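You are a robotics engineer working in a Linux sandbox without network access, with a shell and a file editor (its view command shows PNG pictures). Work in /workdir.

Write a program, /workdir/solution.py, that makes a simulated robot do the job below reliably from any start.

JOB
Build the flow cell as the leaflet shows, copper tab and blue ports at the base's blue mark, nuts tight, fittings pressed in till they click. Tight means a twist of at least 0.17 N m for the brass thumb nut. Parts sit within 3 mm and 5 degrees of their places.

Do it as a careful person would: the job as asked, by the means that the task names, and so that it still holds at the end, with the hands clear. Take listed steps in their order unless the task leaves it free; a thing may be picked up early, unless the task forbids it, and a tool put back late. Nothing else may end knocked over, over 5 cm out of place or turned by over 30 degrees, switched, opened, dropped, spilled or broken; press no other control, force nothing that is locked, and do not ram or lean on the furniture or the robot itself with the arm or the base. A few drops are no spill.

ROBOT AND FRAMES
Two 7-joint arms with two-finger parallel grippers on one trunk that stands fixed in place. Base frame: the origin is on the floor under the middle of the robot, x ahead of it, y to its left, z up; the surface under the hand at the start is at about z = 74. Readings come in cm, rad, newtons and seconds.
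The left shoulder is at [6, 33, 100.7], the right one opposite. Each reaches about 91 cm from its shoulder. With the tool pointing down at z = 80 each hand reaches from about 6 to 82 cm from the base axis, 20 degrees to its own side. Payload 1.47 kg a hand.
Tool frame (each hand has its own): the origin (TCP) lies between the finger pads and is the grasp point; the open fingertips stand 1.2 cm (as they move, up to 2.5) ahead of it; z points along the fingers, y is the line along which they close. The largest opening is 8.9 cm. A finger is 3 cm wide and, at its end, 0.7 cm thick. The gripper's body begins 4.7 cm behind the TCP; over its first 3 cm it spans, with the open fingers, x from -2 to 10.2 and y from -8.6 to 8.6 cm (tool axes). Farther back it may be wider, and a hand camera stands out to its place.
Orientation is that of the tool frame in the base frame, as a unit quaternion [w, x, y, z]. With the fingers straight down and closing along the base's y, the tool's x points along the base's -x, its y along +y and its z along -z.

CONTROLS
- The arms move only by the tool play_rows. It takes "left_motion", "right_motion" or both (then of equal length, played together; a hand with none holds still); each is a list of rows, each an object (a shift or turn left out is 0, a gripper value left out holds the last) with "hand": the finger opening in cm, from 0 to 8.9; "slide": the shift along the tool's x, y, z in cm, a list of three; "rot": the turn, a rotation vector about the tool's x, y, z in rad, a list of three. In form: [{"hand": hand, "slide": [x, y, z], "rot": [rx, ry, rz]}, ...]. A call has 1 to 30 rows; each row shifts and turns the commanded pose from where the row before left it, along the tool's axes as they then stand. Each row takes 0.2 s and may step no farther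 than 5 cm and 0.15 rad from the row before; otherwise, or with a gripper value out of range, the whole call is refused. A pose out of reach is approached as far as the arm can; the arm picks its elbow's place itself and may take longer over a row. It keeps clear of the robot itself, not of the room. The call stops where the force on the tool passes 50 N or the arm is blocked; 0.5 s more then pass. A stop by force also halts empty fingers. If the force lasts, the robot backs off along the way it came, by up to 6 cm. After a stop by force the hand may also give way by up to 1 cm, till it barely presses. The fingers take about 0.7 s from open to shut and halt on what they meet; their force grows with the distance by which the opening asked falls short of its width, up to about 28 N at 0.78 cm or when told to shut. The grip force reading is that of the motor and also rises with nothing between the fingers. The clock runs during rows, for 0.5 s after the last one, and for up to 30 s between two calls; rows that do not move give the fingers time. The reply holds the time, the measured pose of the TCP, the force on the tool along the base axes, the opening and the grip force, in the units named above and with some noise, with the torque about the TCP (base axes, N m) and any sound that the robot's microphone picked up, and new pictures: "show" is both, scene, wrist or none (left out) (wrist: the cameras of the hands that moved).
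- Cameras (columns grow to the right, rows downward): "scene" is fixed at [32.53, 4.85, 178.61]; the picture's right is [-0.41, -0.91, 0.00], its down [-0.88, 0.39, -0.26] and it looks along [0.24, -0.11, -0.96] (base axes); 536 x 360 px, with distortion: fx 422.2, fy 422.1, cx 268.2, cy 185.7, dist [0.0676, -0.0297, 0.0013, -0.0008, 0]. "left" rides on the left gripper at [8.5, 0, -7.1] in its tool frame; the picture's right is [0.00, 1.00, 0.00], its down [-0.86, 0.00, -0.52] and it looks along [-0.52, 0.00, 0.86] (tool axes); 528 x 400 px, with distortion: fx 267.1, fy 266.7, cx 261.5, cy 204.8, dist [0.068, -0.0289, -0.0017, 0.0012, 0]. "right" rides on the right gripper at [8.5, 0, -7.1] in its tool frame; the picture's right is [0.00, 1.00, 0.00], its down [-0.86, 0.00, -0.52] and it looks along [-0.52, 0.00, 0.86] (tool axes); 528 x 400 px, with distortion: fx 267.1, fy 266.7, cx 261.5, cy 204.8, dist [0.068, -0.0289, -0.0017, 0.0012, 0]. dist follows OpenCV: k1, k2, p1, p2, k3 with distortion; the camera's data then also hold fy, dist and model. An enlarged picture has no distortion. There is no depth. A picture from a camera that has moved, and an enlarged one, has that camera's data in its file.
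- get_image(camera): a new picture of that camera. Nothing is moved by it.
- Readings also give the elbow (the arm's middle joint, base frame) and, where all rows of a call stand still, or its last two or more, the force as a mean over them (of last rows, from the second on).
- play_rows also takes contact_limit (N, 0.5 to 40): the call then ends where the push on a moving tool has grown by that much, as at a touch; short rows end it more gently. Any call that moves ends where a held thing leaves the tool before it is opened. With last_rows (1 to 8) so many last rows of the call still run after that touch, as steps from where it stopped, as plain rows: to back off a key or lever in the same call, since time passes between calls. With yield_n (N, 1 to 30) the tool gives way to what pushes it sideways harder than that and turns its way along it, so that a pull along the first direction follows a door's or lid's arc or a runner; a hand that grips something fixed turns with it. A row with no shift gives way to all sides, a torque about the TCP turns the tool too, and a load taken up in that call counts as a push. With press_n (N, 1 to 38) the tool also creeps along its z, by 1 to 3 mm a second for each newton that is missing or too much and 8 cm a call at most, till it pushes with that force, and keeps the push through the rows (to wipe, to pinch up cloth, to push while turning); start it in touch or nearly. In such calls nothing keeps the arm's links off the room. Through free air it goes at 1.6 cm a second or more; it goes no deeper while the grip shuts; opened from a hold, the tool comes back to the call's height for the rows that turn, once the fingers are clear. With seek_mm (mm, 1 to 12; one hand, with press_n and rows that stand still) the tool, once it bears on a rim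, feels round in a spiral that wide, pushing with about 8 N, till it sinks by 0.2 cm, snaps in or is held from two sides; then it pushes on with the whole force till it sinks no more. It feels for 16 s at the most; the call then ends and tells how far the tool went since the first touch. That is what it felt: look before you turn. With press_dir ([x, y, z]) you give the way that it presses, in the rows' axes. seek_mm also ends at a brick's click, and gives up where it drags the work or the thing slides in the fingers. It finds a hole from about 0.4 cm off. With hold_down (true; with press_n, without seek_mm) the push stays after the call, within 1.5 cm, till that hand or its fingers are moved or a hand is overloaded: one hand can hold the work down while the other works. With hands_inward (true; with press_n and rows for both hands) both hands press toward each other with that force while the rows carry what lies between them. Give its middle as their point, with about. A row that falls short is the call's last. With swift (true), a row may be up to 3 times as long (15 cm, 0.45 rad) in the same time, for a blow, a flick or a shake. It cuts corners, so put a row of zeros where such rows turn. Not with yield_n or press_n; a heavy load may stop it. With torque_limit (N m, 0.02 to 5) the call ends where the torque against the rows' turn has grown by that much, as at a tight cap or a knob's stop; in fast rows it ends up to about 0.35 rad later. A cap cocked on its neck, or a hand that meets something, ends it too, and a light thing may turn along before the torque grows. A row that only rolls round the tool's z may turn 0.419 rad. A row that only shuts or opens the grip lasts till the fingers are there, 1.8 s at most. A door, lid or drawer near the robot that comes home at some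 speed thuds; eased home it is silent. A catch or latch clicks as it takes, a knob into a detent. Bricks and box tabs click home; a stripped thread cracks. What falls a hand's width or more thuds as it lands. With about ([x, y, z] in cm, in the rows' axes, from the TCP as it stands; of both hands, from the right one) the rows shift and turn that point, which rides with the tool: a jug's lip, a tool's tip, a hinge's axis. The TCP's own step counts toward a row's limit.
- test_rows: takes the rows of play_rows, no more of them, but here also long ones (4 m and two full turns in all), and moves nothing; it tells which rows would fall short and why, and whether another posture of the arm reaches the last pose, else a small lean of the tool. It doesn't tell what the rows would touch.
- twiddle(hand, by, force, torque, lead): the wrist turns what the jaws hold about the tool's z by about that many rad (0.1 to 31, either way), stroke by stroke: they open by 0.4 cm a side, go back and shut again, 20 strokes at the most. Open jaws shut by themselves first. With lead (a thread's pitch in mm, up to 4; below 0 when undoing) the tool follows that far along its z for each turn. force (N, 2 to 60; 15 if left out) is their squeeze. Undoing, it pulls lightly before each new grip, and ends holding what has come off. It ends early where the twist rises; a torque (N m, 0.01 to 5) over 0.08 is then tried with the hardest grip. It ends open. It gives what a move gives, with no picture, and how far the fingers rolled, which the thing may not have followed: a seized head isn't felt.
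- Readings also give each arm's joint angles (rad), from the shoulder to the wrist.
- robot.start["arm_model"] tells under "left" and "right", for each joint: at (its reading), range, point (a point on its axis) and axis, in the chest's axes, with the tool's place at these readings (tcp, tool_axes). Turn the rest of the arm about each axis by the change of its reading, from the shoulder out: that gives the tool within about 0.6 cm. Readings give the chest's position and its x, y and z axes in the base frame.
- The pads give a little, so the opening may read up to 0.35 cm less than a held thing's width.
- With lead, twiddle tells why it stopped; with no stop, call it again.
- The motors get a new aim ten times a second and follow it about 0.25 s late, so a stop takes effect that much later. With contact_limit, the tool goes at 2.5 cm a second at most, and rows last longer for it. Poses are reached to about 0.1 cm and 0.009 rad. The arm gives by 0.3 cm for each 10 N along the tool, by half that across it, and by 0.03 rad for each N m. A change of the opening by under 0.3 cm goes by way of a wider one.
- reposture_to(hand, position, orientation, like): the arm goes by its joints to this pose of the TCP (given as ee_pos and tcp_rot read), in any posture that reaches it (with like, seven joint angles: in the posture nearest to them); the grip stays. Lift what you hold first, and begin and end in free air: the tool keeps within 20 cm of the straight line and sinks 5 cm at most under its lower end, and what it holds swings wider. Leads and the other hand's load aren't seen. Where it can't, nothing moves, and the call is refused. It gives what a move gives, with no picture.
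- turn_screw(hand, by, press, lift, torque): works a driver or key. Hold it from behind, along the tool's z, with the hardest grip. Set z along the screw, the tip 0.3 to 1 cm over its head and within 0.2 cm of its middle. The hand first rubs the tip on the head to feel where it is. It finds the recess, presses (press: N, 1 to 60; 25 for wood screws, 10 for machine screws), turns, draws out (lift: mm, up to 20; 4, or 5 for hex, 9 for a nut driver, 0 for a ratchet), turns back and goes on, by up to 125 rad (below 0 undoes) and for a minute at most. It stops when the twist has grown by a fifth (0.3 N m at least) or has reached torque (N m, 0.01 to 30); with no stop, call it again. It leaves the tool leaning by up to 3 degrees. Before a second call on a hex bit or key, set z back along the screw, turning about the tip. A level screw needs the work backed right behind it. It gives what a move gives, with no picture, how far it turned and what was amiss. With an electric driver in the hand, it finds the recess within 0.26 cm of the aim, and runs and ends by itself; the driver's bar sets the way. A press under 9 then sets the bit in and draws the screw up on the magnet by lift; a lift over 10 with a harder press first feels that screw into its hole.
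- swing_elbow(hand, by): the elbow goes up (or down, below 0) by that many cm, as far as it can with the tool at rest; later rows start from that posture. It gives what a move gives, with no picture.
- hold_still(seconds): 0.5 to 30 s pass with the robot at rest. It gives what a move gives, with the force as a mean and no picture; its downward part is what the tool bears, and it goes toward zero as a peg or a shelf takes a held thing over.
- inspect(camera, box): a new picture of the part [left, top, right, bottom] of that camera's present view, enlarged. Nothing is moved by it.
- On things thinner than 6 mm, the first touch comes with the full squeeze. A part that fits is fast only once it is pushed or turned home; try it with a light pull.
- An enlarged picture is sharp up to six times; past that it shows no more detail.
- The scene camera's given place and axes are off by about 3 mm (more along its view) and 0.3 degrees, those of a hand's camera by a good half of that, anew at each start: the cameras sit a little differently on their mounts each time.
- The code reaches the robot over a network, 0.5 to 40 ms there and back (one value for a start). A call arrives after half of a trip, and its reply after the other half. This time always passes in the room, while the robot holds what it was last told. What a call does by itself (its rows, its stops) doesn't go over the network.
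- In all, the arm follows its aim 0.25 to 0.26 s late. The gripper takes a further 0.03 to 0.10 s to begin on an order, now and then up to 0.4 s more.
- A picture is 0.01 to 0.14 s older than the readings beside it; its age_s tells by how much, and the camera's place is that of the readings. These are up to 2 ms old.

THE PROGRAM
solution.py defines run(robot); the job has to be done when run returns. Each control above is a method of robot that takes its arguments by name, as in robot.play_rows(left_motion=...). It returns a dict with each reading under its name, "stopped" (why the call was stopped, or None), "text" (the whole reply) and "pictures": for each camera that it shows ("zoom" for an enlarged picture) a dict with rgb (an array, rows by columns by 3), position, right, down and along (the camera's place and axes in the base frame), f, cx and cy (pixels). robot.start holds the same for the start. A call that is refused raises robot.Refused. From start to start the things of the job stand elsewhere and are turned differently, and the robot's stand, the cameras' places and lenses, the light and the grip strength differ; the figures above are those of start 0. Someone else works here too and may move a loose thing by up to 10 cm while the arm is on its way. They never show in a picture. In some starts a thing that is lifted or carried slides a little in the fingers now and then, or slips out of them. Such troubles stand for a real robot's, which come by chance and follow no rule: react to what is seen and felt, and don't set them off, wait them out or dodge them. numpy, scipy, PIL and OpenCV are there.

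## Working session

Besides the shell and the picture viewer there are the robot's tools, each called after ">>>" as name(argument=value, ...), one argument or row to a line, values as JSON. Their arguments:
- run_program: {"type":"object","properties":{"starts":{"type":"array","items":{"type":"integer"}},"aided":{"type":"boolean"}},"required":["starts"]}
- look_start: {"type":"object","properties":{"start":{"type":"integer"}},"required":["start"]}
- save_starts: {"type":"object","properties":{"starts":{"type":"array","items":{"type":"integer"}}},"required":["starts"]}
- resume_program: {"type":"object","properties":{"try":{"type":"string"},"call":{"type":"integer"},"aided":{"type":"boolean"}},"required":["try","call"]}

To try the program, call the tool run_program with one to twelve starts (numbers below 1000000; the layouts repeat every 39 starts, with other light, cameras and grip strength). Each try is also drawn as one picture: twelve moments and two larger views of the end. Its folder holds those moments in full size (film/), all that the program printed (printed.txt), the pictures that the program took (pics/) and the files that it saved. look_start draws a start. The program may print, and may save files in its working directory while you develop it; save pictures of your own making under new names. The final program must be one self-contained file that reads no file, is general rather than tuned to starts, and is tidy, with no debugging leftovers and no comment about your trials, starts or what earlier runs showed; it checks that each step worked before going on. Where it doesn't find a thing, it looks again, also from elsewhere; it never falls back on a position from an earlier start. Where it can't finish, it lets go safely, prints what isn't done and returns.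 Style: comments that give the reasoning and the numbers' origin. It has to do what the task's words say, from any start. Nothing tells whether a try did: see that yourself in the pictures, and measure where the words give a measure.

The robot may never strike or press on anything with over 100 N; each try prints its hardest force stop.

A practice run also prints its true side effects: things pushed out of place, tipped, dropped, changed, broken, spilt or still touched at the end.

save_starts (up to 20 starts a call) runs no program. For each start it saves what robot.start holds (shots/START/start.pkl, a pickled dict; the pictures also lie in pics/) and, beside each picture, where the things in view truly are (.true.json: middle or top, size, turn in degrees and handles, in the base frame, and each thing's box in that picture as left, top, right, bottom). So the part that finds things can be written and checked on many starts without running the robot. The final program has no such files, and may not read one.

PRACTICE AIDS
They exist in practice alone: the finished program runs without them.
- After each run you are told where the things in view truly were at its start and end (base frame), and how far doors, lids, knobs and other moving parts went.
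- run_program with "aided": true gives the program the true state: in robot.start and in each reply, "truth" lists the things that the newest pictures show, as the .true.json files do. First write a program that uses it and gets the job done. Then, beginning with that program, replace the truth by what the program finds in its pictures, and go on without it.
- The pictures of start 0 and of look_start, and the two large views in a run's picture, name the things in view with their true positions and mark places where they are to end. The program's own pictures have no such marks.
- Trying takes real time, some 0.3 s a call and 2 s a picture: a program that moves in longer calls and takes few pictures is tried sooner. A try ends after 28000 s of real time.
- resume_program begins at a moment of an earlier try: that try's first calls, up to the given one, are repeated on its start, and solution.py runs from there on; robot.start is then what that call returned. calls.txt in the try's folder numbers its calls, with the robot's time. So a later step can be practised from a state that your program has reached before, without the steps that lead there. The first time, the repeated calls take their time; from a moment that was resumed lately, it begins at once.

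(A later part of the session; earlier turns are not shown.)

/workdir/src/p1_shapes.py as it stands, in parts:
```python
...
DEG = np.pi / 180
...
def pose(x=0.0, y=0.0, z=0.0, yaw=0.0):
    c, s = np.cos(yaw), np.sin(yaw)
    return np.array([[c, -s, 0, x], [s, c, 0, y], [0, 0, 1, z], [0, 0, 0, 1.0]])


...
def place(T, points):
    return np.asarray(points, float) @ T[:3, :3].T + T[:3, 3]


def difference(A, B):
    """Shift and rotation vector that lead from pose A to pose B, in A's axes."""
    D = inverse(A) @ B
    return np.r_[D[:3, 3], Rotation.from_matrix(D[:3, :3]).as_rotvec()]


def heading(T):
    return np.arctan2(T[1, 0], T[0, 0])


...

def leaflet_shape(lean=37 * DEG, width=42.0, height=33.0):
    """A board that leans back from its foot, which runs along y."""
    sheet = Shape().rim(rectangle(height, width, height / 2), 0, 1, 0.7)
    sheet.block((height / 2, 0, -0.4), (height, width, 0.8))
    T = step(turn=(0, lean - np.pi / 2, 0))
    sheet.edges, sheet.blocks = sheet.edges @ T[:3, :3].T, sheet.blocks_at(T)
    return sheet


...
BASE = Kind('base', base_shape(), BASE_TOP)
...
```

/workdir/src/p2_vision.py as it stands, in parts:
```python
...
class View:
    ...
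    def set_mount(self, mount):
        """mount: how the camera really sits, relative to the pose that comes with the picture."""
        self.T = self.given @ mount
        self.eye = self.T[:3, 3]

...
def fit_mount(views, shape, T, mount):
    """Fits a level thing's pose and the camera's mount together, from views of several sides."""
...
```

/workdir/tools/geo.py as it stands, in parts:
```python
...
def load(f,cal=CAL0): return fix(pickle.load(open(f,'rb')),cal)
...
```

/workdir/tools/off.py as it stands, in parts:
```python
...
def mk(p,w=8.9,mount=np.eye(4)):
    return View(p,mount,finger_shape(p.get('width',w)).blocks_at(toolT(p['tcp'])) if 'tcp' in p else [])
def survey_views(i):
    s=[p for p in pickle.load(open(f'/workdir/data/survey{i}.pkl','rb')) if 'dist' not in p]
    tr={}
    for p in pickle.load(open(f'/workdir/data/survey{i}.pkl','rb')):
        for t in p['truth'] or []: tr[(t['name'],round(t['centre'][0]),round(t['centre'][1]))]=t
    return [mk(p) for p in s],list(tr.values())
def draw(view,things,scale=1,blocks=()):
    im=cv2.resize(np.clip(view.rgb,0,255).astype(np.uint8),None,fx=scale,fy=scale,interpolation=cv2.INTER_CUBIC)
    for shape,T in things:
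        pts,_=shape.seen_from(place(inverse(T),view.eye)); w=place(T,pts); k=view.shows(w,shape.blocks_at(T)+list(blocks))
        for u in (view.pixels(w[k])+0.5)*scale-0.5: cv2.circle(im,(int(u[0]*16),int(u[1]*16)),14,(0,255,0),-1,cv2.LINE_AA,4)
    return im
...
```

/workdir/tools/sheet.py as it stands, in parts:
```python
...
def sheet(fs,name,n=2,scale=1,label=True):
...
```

View /workdir/start0/pics/000_scene.png

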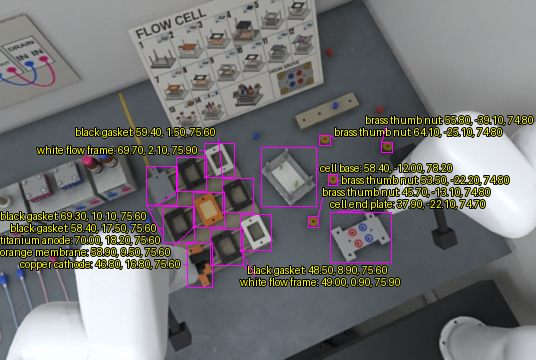

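```bash
cd /workdir; cat tools/sheet.py; cat dev/e10.py; cat dev/e7.py | head -80; ls runs; ls runs/005_start0 runs/007_start0 runs/009_start0 runs/010* runs/011_start0; ls pics | head -50
```

```text
import sys
from PIL import Image, ImageDraw
def sheet(fs,name,n=2,scale=1,label=True):
    ims=[Image.open(f).convert('RGB') if isinstance(f,str) else Image.fromarray(f) for f in fs]
    if scale!=1: ims=[i.resize((int(i.width*scale),int(i.height*scale)),Image.LANCZOS) for i in ims]
    W=max(i.width for i in ims);H=max(i.height for i in ims)
    s=Image.new('RGB',(W*n,H*((len(ims)+n-1)//n)))
    for k,i in enumerate(ims):
        if label and isinstance(fs[k],str): ImageDraw.Draw(i).text((2,2),fs[k][-32:],fill=(255,255,0))
        s.paste(i,((k%n)*W,(k//n)*H))
    s.save(name)
if __name__=='__main__':
    sheet(sys.argv[4:],sys.argv[1],int(sys.argv[2]),float(sys.argv[3]))
def run(robot):
    b=Bot(robot); D=np.radians; h='right'
    b.say=lambda *a:None
    def aim(cam,X,up):
        a=np.array(X,float)-cam; a/=np.linalg.norm(a); r=np.cross(-np.array(up,float),a); r/=np.linalg.norm(r); d=np.cross(a,r)
        C=np.array([[0,1,0],[-0.8561,0,-0.5168],[-0.5168,0,0.8561]]).T
        R=np.stack([r,d,a],1)@C.T; return cam-R@[8.5,0,-7.1],R
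    b.jump('left',[25,42,105],down(D(150)))
    az=D(50); u=np.array([np.cos(az),np.sin(az),0]); S=np.array([6,-33,0.])
    b.jump(h,S+u*42+[0,0,86],down(az+np.pi))
    out=[]
    for cam,X in((S+u*72+[0,0,132],S+u*15+[0,0,122]),(S+u*55+[0,0,150],S+u*15+[0,0,122]),(np.array([22,20,135.]),S+u*20+[0,0,118])):
        for up in ([0,0,-1],[0,0,1],[-u[1],u[0],0],[u[1],-u[0],0]):
            p,R=aim(cam,X,up)
            try:
                r=b.take(robot.reposture_to(hand='left',position=[float(v) for v in p],orientation=matq(R)))
            except robot.Refused: continue
            r=robot.inspect(camera='left',box=[64,0,464,303]); q=dict(r['pictures']['zoom']); q['q']=b.last['right_joint angles']; out.append(q); break
    pickle.dump(out,open('arm.pkl','wb'))
def ray(p,u):
    d=p['along']+p['right']*(u[0]-p['cx'])/p['f']+p['down']*(u[1]-p['cy'])/p['f']; return d/np.linalg.norm(d)
def fixp(p,x=np.array([-0.107,0.084,-0.099,-0.375e-3,-0.923e-3,0.353e-3])):
    A=np.stack([p['right'],p['down'],p['along']],1); A2=A@rv2m(x[3:6])
    return dict(p,position=p['position']+A@x[:3],right=A2[:,0],down=A2[:,1],along=A2[:,2])
def rings(p,z):
    p=fixp(p); a=p['rgb'].astype(float); out={}
    for n,m in(('b',a[...,2]-a[...,0]>60),('r',a[...,0]-a[...,1]>70)):
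        k,l,st,c=cv2.connectedComponentsWithStats(m.astype(np.uint8)); out[n]=[]
        for i in np.argsort(-st[1:,4])[:2]+1:
            cs=max(cv2.findContours((l==i).astype(np.uint8),0,1)[0],key=len)[:,0]
            P=np.array([p['position']+ray(p,u)*(z-p['position'][2])/ray(p,u)[2] for u in cs])[:,:2]
            s=np.linalg.lstsq(np.c_[2*P,np.ones(len(P))],(P**2).sum(1),rcond=None)[0]; out[n].append(s[:2]); print(n,s[:2],np.sqrt(s[2]+s[:2]@s[:2]))
    return out
def run(robot):
    b=Bot(robot); t0=time.time(); D=np.radians; h='right'
    st=pickle.load(open('/workdir/shots/0/start.pkl','rb')); b.kin={k:Kin(st,k) for k in('left','right')}
    B=np.array([58.43,-12.02]); M=Rz(D(15))[:2,:2]
    R=down(D(195)); b.cmd[h]=(np.array([58.36,-12.06,88]),R)
    b.go(h,[58.7,-11.9,86],hand=7); b.go(h,[58.7,-11.9,84.5],yield_n=10,step=0.5); b.grip(h,4.5)
    b.go(h,[58.7,-11.9,85.4],yield_n=10,step=0.5); b.go(h,[*B,85.4],yield_n=10,step=0.5)
    b.go(h,[*B,82.1],yield_n=10,step=0.5,contact_limit=10); b.grip(h,6.5); b.go(h,[*B,92]); p=b.zoom_at(h,[*B,81],5,'end')
    b.pic(h); truth(b,'plate')
    top=[t for t in b.truth if 'end plate' in t['name']][0]['foot_top_z'][1] if not isinstance(b.truth,dict) else [t for t in b.truth['things'] if 'end plate' in t['name']][0]['foot_top_z'][1]
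    ports=rings(p,top)['b']
    for k,(xy,zm) in enumerate((([72.1,-9.0],75.8),([71.2,-31.4],76.5))):
        R=down(D(195))
        b.jump(h,[*xy,84],R); b.go(h,[*xy,84],hand=3.2); b.zoom_at(h,[*xy,zm],3,f'pre{k}'); fine(b,h,[*xy,82],R)
        b.go(h,[*xy,zm-0.7+2.5],yield_n=10,step=0.5); b.grip(h,0.5); b.go(h,[*xy,84],yield_n=10,step=1)
        pos,_=b.pose(h); b.zoom_at(h,pos-[0,0,1.8],3,f'held{k}'); b.pic(h); truth(b,'fitting')
        b.go(h,[66,xy[1],89]); P=ports[k]
        b.jump(h,[*P,89],R); fine(b,h,[*P,top+4.2],R); b.zoom_at(h,[*P,top+1],3,f'over{k}'); b.pic(h); truth(b,'fitting')
        r=b.go(h,[*P,top+2.3],yield_n=10,step=0.2,contact_limit=3); b.pic(h); truth(b,'fitting')
        for f in (6,12,18,24,32):
            r=b.play(h,[{}]*5,press_n=f); b.say(f'press{f}',h); 
            if 'click' in r['text']: print(r.keys()); break
        b.cmd[h]=b.pose(h); b.pic(h); truth(b,'fitting'); b.zoom_at(h,[*P,top+1],3,f'in{k}')
        r=b.go(h,b.pose(h)[0]+[0,0,0.5],step=0.1,contact_limit=5); b.pic(h); truth(b,'fitting')
        b.grip(h,2.0); b.go(h,[*P,90],yield_n=10); b.zoom_at(h,[*P,top+1],4,f'done{k}'); b.pic(h); truth(b,'fitting')
002_start1
003_start0
004_start0
005_start0
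006_start0
007_start0
008_start0
008_start1
008_start2
009_start0
010_start0
011_start0
012_start0
013_start0
013_start1
013_start2
013_start3
013_start4
013_start5
013_start6
013_start7
013_start8
013_start9
014_start10
014_start11
014_start12
014_start13
014_start14
014_start15
014_start16
014_start17
014_start18
014_start19
015_start5
016_start0
runs/005_start0:
base0.pkl
base1.pkl
base2.pkl
base3.pkl
base4.pkl
calls.txt
end0.pkl
end1.pkl
end2.pkl
end3.pkl
end4.pkl
film
film.png
fit.pkl
fitf.pkl
hold0.pkl
hold0f.pkl
hold1.pkl
hold1f.pkl
label.pkl
pics
printed.txt
rack0.pkl
rack0f.pkl
rack1.pkl
rack1f.pkl
solution.py

runs/007_start0:
calls.txt
cu_done.pkl
cu_hand.pkl
cu_over.pkl
f1_done.pkl
f1_hand.pkl
f1_over.pkl
felt_done.pkl
felt_hand.pkl
felt_over.pkl
film
film.png
g1_done.pkl
g1_hand.pkl
g1_over.pkl
g2_done.pkl
g2_hand.pkl
g2_over.pkl
g3_done.pkl
g3_hand.pkl
g3_over.pkl
mem_done.pkl
mem_hand.pkl
mem_over.pkl
pics
printed.txt
solution.py

runs/009_start0:
an_done.pkl
calls.txt
cu_done.pkl
end_done.pkl
f1_done.pkl
f2_done.pkl
felt_done.pkl
film
film.png
g1_done.pkl
g2_done.pkl
g3_done.pkl
g4_done.pkl
mem_done.pkl
pics
printed.txt
solution.py

runs/010_start0:
calls.txt
end.pkl
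film
film.png
nut0.pkl
nut1.pkl
nut2.pkl
nut3.pkl
nut4.pkl
nut_over.pkl
pics
printed.txt
solution.py

runs/011_start0:
calls.txt
done0.pkl
done1.pkl
end.pkl
film
film.png
held0.pkl
held1.pkl
in0.pkl
in1.pkl
over0.pkl
over1.pkl
pics
pre0.pkl
pre1.pkl
printed.txt
solution.py
a.png
b.png
c.png
```

```bash
cd /workdir; cat > /tmp/a.py <<'E'
exec(open('/workdir/tools/off.py').read())
v,tr=survey_views(1)
sheet([np.clip(x.rgb,0,255).astype(np.uint8) for x in v],'/workdir/pics/a.png',3)
for t in tr: print(t)
print(v[0].size,v[0].f)
fs=['007_start0/cu_hand','007_start0/cu_over','007_start0/felt_over','007_start0/g2_over','010_start0/nut_over','011_start0/pre0','011_start0/held0','011_start0/over0','011_start0/done1']
ims=[pickle.load(open(f'/workdir/runs/{f}.pkl','rb'))['rgb'] for f in fs]
sheet(ims,'/workdir/pics/b.png',3)
E
python3 /tmp/a.py
```

```text
{'name': 'cell base', 'centre': [58.6, -14.4, 78.2], 'size': [12.0, 8.4, 8.3], 'yaw': -47.0, 'tilt': 0, 'foot_top_z': [74.0, 82.3]}
{'name': 'copper cathode', 'centre': [50.4, 15.5, 75.6], 'size': [9.8, 5.0, 0.3], 'yaw': 176.0, 'tilt': 0, 'foot_top_z': [75.5, 75.8]}
{'name': 'black gasket', 'centre': [51.1, 7.4, 75.6], 'size': [7.4, 5.0, 0.3], 'yaw': 176.0, 'tilt': 0, 'foot_top_z': [75.5, 75.8]}
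{'name': 'white flow frame', 'centre': [71.3, -1.9, 75.9], 'size': [7.4, 5.0, 0.8], 'yaw': -4.0, 'tilt': 0, 'foot_top_z': [75.5, 76.3]}
{'name': 'black gasket', 'centre': [60.9, -1.2, 75.6], 'size': [7.4, 5.0, 0.3], 'yaw': -4.0, 'tilt': 0, 'foot_top_z': [75.5, 75.8]}
{'name': 'orange membrane', 'centre': [61.4, 6.8, 75.6], 'size': [7.4, 5.0, 0.3], 'yaw': -4.0, 'tilt': 0, 'foot_top_z': [75.5, 75.8]}
{'name': 'black gasket', 'centre': [71.8, 6.1, 75.6], 'size': [7.4, 5.0, 0.3], 'yaw': -4.0, 'tilt': 0, 'foot_top_z': [75.5, 75.8]}
{'name': 'white flow frame', 'centre': [50.6, -0.6, 75.9], 'size': [7.4, 5.0, 0.8], 'yaw': 176.0, 'tilt': 0, 'foot_top_z': [75.5, 76.3]}
{'name': 'black gasket', 'centre': [61.9, 14.8, 75.6], 'size': [7.4, 5.0, 0.3], 'yaw': -4.0, 'tilt': 0, 'foot_top_z': [75.5, 75.8]}
{'name': 'titanium anode', 'centre': [73.5, 14.0, 75.6], 'size': [9.8, 5.0, 0.3], 'yaw': -4.0, 'tilt': 0, 'foot_top_z': [75.5, 75.8]}
{'name': 'carbon felt pad', 'centre': [90.4, -35.9, 74.5], 'size': [4.0, 3.0, 1.0], 'yaw': -79.0, 'tilt': 0, 'foot_top_z': [74.0, 75.0]}
{'name': 'cell end plate', 'centre': [44.3, -29.9, 74.7], 'size': [12.0, 8.4, 1.4], 'yaw': 81.0, 'tilt': 0, 'foot_top_z': [74.0, 75.4]}
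{'name': 'brass thumb nut', 'centre': [74.0, -16.3, 74.8], 'size': [2.5, 2.5, 1.6], 'yaw': 48.0, 'tilt': 0, 'foot_top_z': [74.0, 75.6]}
{'name': 'brass thumb nut', 'centre': [57.3, -27.2, 74.8], 'size': [2.5, 2.5, 1.6], 'yaw': -164.0, 'tilt': 0, 'foot_top_z': [74.0, 75.6]}
{'name': 'brass thumb nut', 'centre': [62.6, -38.3, 74.8], 'size': [2.5, 2.5, 1.6], 'yaw': 143.0, 'tilt': 0, 'foot_top_z': [74.0, 75.6]}
{'name': 'brass thumb nut', 'centre': [65.6, -33.3, 74.8], 'size': [2.5, 2.5, 1.6], 'yaw': 50.0, 'tilt': 0, 'foot_top_z': [74.0, 75.6]}
[528 399] 436.6
```

View /workdir/pics/a.png

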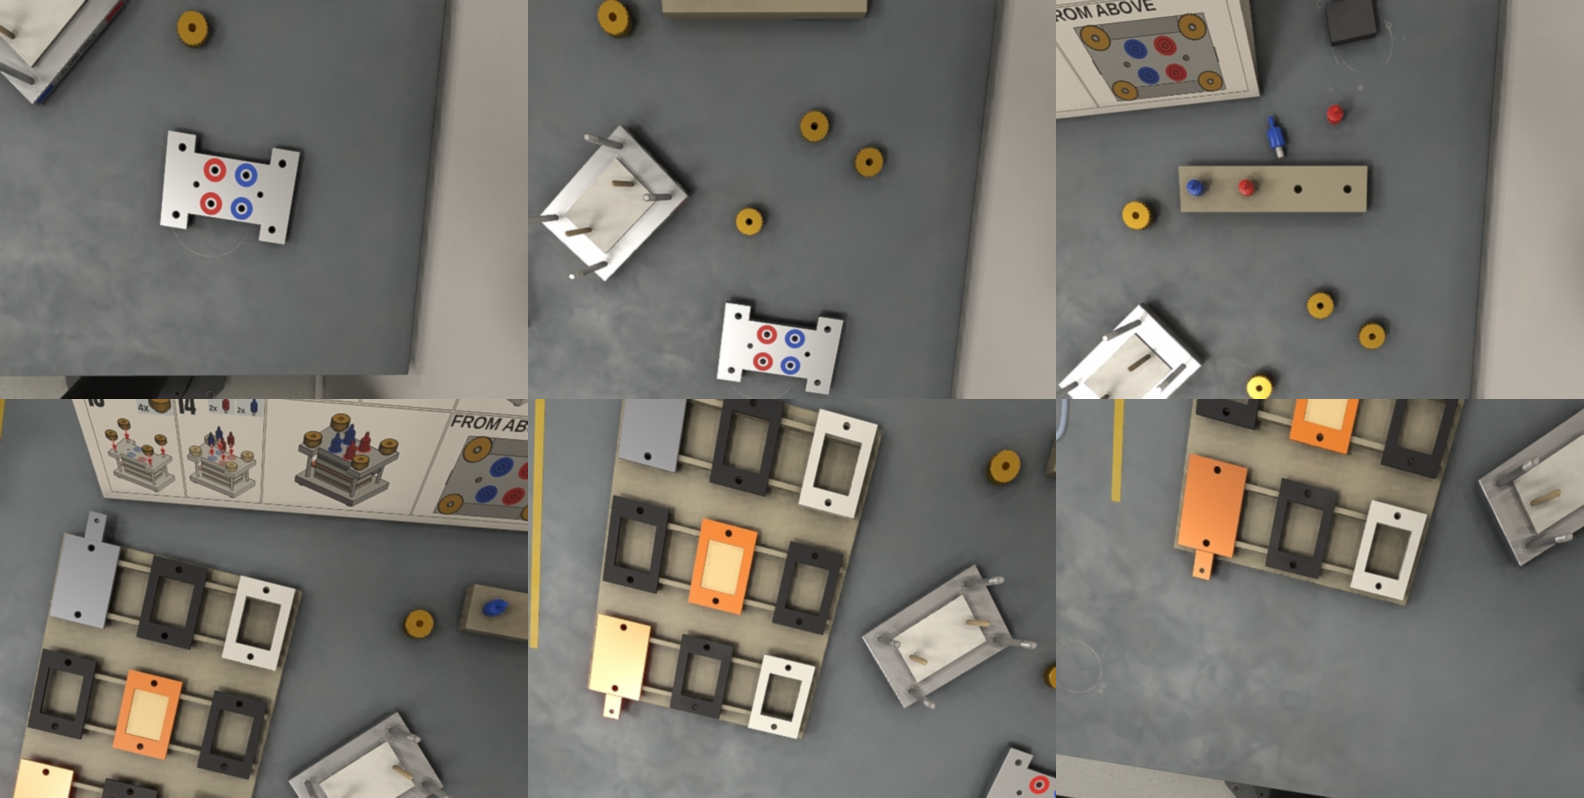

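View /workdir/pics/b.png

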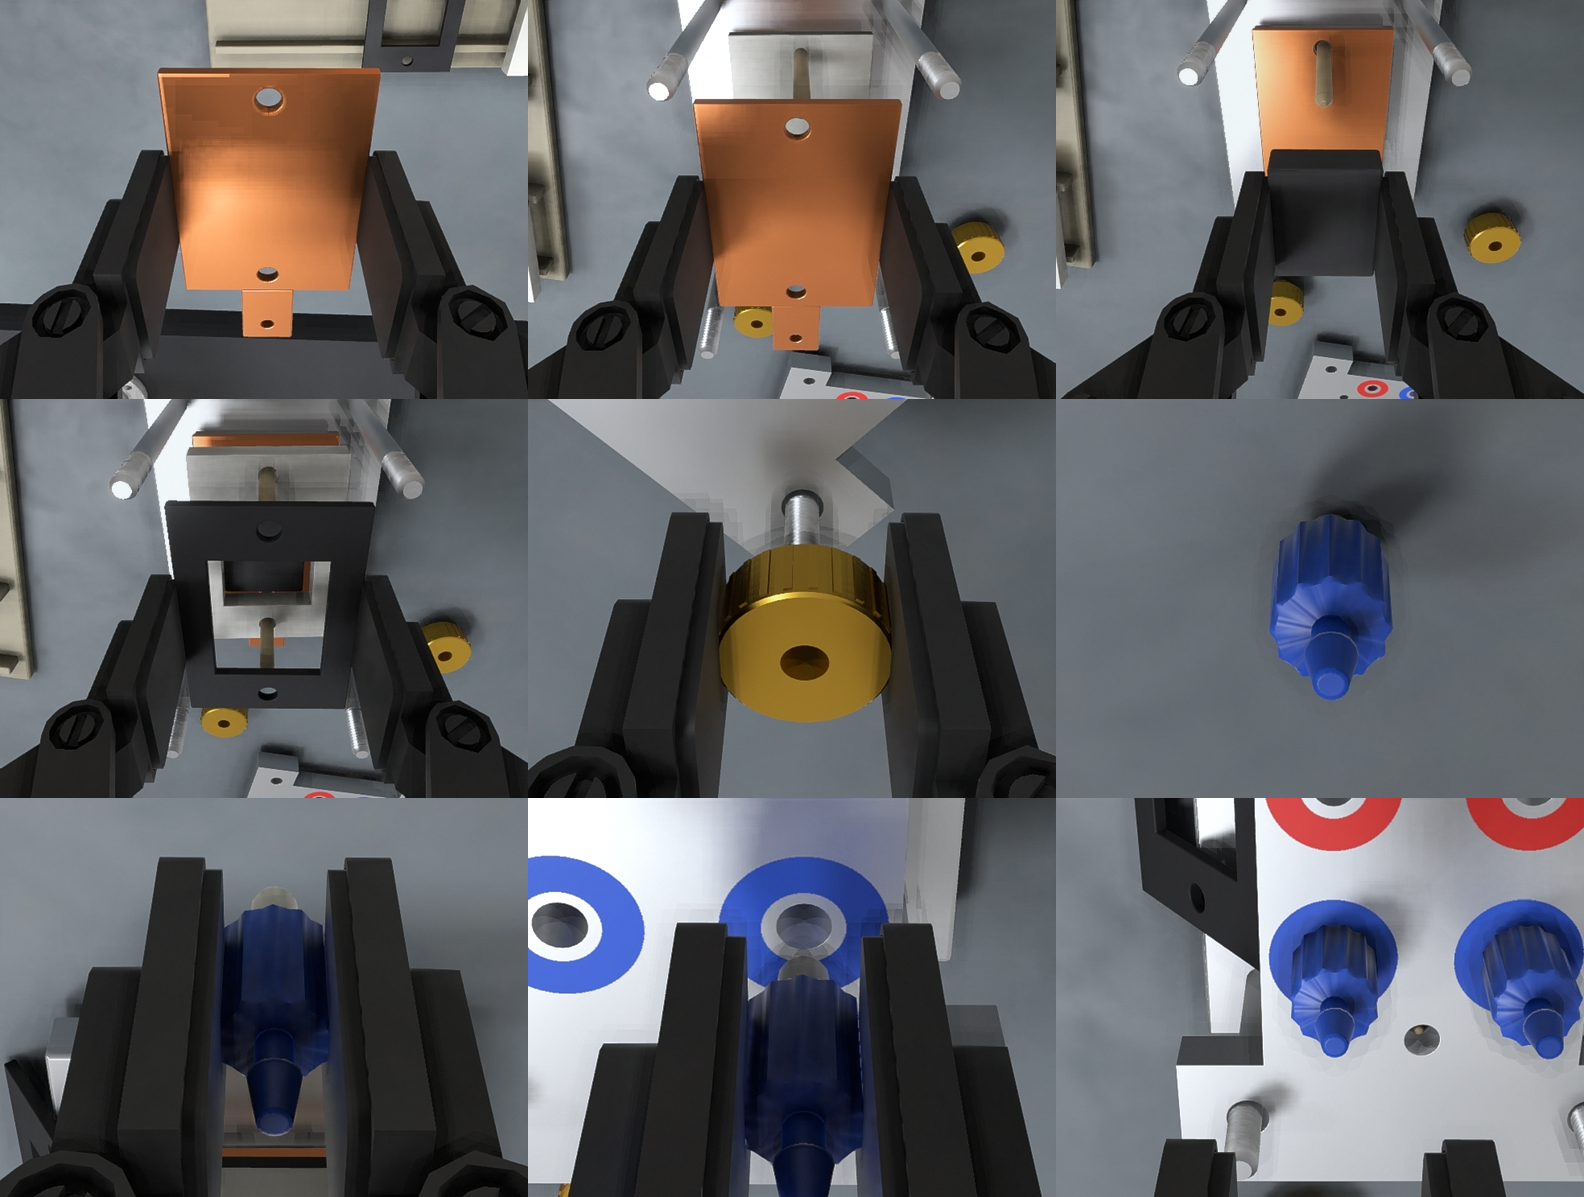

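```bash
cd /workdir; cat > /tmp/a.py <<'E'
exec(open('/workdir/tools/off.py').read())
R=np.array([6,-33]);L=np.array([6,33])
for i in range(20):
    v,tr=survey_views(i)
    b=[t for t in tr if t['name']=='cell base'][0]; T=pose(*b['centre'][:2],74,b['yaw']*DEG)
    rods=place(T,[(x,y,0) for x,y in RODS])[:,:2]
    pl=[t for t in tr if t['foot_top_z'][0]>75]
    pl.sort(key=lambda t:np.linalg.norm(t['centre'][:2]-R))
    oth=[t for t in tr if t['foot_top_z'][0]<75 and t is not b]
    print(i,b['centre'][:2],b['yaw'],'rod %.1f'%np.linalg.norm(rods-R,axis=1).max(),'|',' '.join('%s%.0f/%.0f'%(t['name'].split()[-1][0],np.linalg.norm(t['centre'][:2]-R),np.linalg.norm(t['centre'][:2]-L)) for t in pl),'|',' '.join('%s%.0f'%(t['name'].split()[1][0],np.linalg.norm(t['centre'][:2]-R)) for t in oth))
st=pickle.load(open('shots/0/start.pkl','rb'))
print(st.keys()); print(st['arm_model']['right'])
E
python3 /tmp/a.py
```

```text
0 [58.4, -12.0] 15.0 rod 61.4 | f55/54 g60/49 g64/62 c64/44 m68/58 f73/71 g73/55 g77/67 a82/66 | f44 e34 t44 t49 t59 t50 h70
1 [58.6, -14.4] -47.0 rod 60.5 | f55/56 g61/52 g63/65 c66/48 m68/61 f72/74 g74/59 g77/71 a82/70 | f84 e38 t70 t52 t57 t60
2 [65.6, -9.5] 18.0 rod 68.9 | f58/54 g64/51 g66/63 c69/47 m71/60 f74/73 g77/59 g79/70 a85/70 | f43 e43 t57 t52 t57 t49
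3 [51.9, -13.3] 10.0 rod 55.1 | f58/53 g64/50 g66/63 c70/47 m71/60 f74/73 g77/58 g79/70 a85/70 | f47 e34 t61 t57 t53 t46
4 [56.0, -8.0] -89.0 rod 60.7 | f59/55 g64/51 g68/64 c69/47 m72/61 f76/73 g77/58 g81/71 a86/70 | f52 e41 t60 t46 t61 t47
5 [51.7, -10.4] 167.0 rod 56.4 | f55/45 g61/42 g62/54 c68/38 m68/51 f70/64 g74/50 g75/61 a82/61 | f50 e45 t67 t56 t55 t58
6 [68.0, -6.5] -179.0 rod 72.8 | f58/54 g62/49 g67/62 c67/44 m71/58 g76/55 f76/71 g80/68 a85/66 | f58 e40 t52 t53 t52 t56
7 [53.2, -11.2] -144.0 rod 57.1 | f54/52 g59/47 g62/60 c64/43 m67/56 f71/69 g72/53 g75/66 a81/65 | f34 e39 t67 t61 t59 t50
8 [67.8, -9.0] -144.0 rod 71.5 | f55/45 g61/42 g62/55 c67/39 m68/52 f70/64 g74/50 g75/62 a81/62 | f46 e36 t47 t54 t56 t42
9 [55.9, -9.0] 47.0 rod 60.8 | f61/53 g67/50 g69/63 c72/47 m74/60 f78/72 g80/58 g82/70 a88/70 | f70 e39 t48 t54 t58 t45
10 [63.7, -8.7] 162.0 rod 68.1 | f60/51 g66/48 g67/60 c72/45 m72/58 f75/70 g78/57 g80/68 a86/68 | f39 e42 t50 t46 t58 t49
11 [67.4, -9.3] 157.0 rod 71.2 | f58/52 g63/47 g67/60 c68/43 m71/57 f75/69 g76/54 g80/66 a85/65 | f44 e49 t49 t57 t51 t51
12 [62.0, -20.8] -91.0 rod 61.4 | f51/60 g54/53 c57/47 g61/66 m64/61 g67/56 f71/74 g73/69 a77/65 | f48 e40 t63 t57 t61 t77
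13 [61.1, -10.8] 26.0 rod 64.3 | f58/50 g65/48 g65/60 m71/58 c71/45 f72/70 g77/57 g78/68 a84/68 | f35 e37 t46 t55 t52 t52 h70
14 [58.6, -13.3] -117.0 rod 61.6 | f54/53 g57/47 c61/41 g63/60 m67/55 g71/51 f73/68 g76/64 a81/61 | f34 e38 t69 t48 t60 t43
15 [60.6, -13.4] -93.0 rod 62.6 | f61/54 g67/51 g68/63 c73/48 m74/61 f77/73 g80/60 g81/71 a88/72 | f49 e36 t60 t53 t64 t57
16 [63.8, -20.6] 144.0 rod 64.4 | f53/60 g57/55 c61/50 g62/68 m66/64 g70/60 f71/77 g75/73 a80/71 | f49 e35 t54 t52 t35 t71
17 [53.6, -10.9] -12.0 rod 58.0 | f53/49 g59/44 g61/58 c64/40 m66/54 f70/67 g72/51 g75/63 a80/62 | f59 e32 t74 t49 t59 t53 h72
18 [53.8, -11.3] 4.0 rod 57.9 | f60/58 g66/55 g69/68 c71/51 m73/65 f78/77 g79/63 g82/75 a88/74 | f47 e40 t74 t57 t62 t72
19 [57.3, -14.9] -9.0 rod 59.9 | f54/46 g60/42 g61/55 m66/52 c67/39 f68/64 g73/50 g74/62 a80/62 | f33 e38 t65 t56 t40 t47
dict_keys(['stopped', 'text', 't', 'left_ee_pos', 'left_tcp_rot', 'left_wrist_force', 'left_ft_torque', 'left_width', 'left_grip_force', 'left_joint angles', 'left_elbow', 'right_ee_pos', 'right_tcp_rot', 'right_wrist_force', 'right_ft_torque', 'right_width', 'right_grip_force', 'right_joint angles', 'right_elbow', 'chest position', 'chest axes', 'pictures', 'arm_model'])
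{'at': [0.78767, -0.48276, -0.40753, 2.20243, -0.18815, 1.39068, -2.68554], 'range': [[-3.05433, 3.05433], [-2.02458, 2.05949], [-3.05433, 3.05433], [-0.05236, 3.15905], [-3.05433, 3.05433], [-1.65806, 3.10669], [-3.05433, 3.05433]], 'point': [[6.0, -33.0, 0.0], [6.0, -33.0, 0.0], [-3.6, -42.64, 25.95], [0.89, -41.08, 28.19], [33.0, -26.93, 29.54], [33.0, -26.93, 29.54], [39.82, -23.58, 19.85]], 'axis': [[0.0, 0.0, 1.0], [-0.7087, 0.7055, 0.0], [-0.3275, -0.329, 0.8857], [-0.4029, 0.8965, 0.184], [0.8831, 0.4337, -0.1791], [-0.4408, 0.8976, 0.0], [0.0, 0.0, -1.0]], 'slides': [False, False, False, False, False, False, False], 'tcp': [39.82, -23.58, 4.87], 'tool_axes': [[-1.0, -0.0005, 0.0], [-0.0005, 1.0, 0.0], [0.0, 0.0, -1.0]]}
```

```bash
cd /workdir; sed -i 's/def leaflet_shape(lean=37 \* DEG/def leaflet_shape(lean=34 * DEG/' src/p1_shapes.py; cat > /tmp/a.py <<'E'
exec(open('/workdir/tools/off.py').read())
ps=[pickle.load(open(f'/workdir/runs/005_start0/{f}.pkl','rb')) for f in ['base0','base1','base2','base3','base4','label']]
vs=[mk(p) for p in ps]
for p in ps: print(p['tcp'][0],p['tcp'][1][:,0],p['tcp'][1][:,2],p['f'],'dist' in p)
t=time.time()
T,m,s=fit_mount(vs[:5],BASE.shape,pose(58.4,-12,74,15*DEG),np.eye(4)); print(T[:3,3],heading(T)/DEG,difference(np.eye(4),m),s,time.time()-t)
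vs[5].set_mount(m)
sheet([draw(v,[(BASE.shape,T)]) for v in vs],'pics/a.png',3)
E
python3 /tmp/a.py
```

```text
[ 53.48 -10.72  93.2 ] [-0.965  0.262  0.002] [-0.002  0.002 -1.   ] 690.5 False
[57.04 -7.33 93.29] [-0.261  0.965 -0.002] [ 0.002 -0.001 -1.   ] 690.8 False
[ 63.13 -10.88  93.12] [ 0.966  0.26  -0.004] [-0.004 -0.001 -1.   ] 686.6 False
[ 59.57 -16.63  93.31] [ 0.261 -0.965 -0.003] [-0.     0.003 -1.   ] 690.5 False
[ 61.16 -22.35  92.43] [ 0.245 -0.924 -0.293] [-0.076  0.283 -0.956] 742.8 False
[ 61.16 -22.35  92.43] [ 0.245 -0.924 -0.293] [-0.076  0.283 -0.956] 1019.1 False
[ 58.36  -12.062  74.   ] 15.019277986805385 [-0.045  0.104 -0.225  0.001 -0.004  0.   ] 0.725431350348258 0.6433751583099365
```

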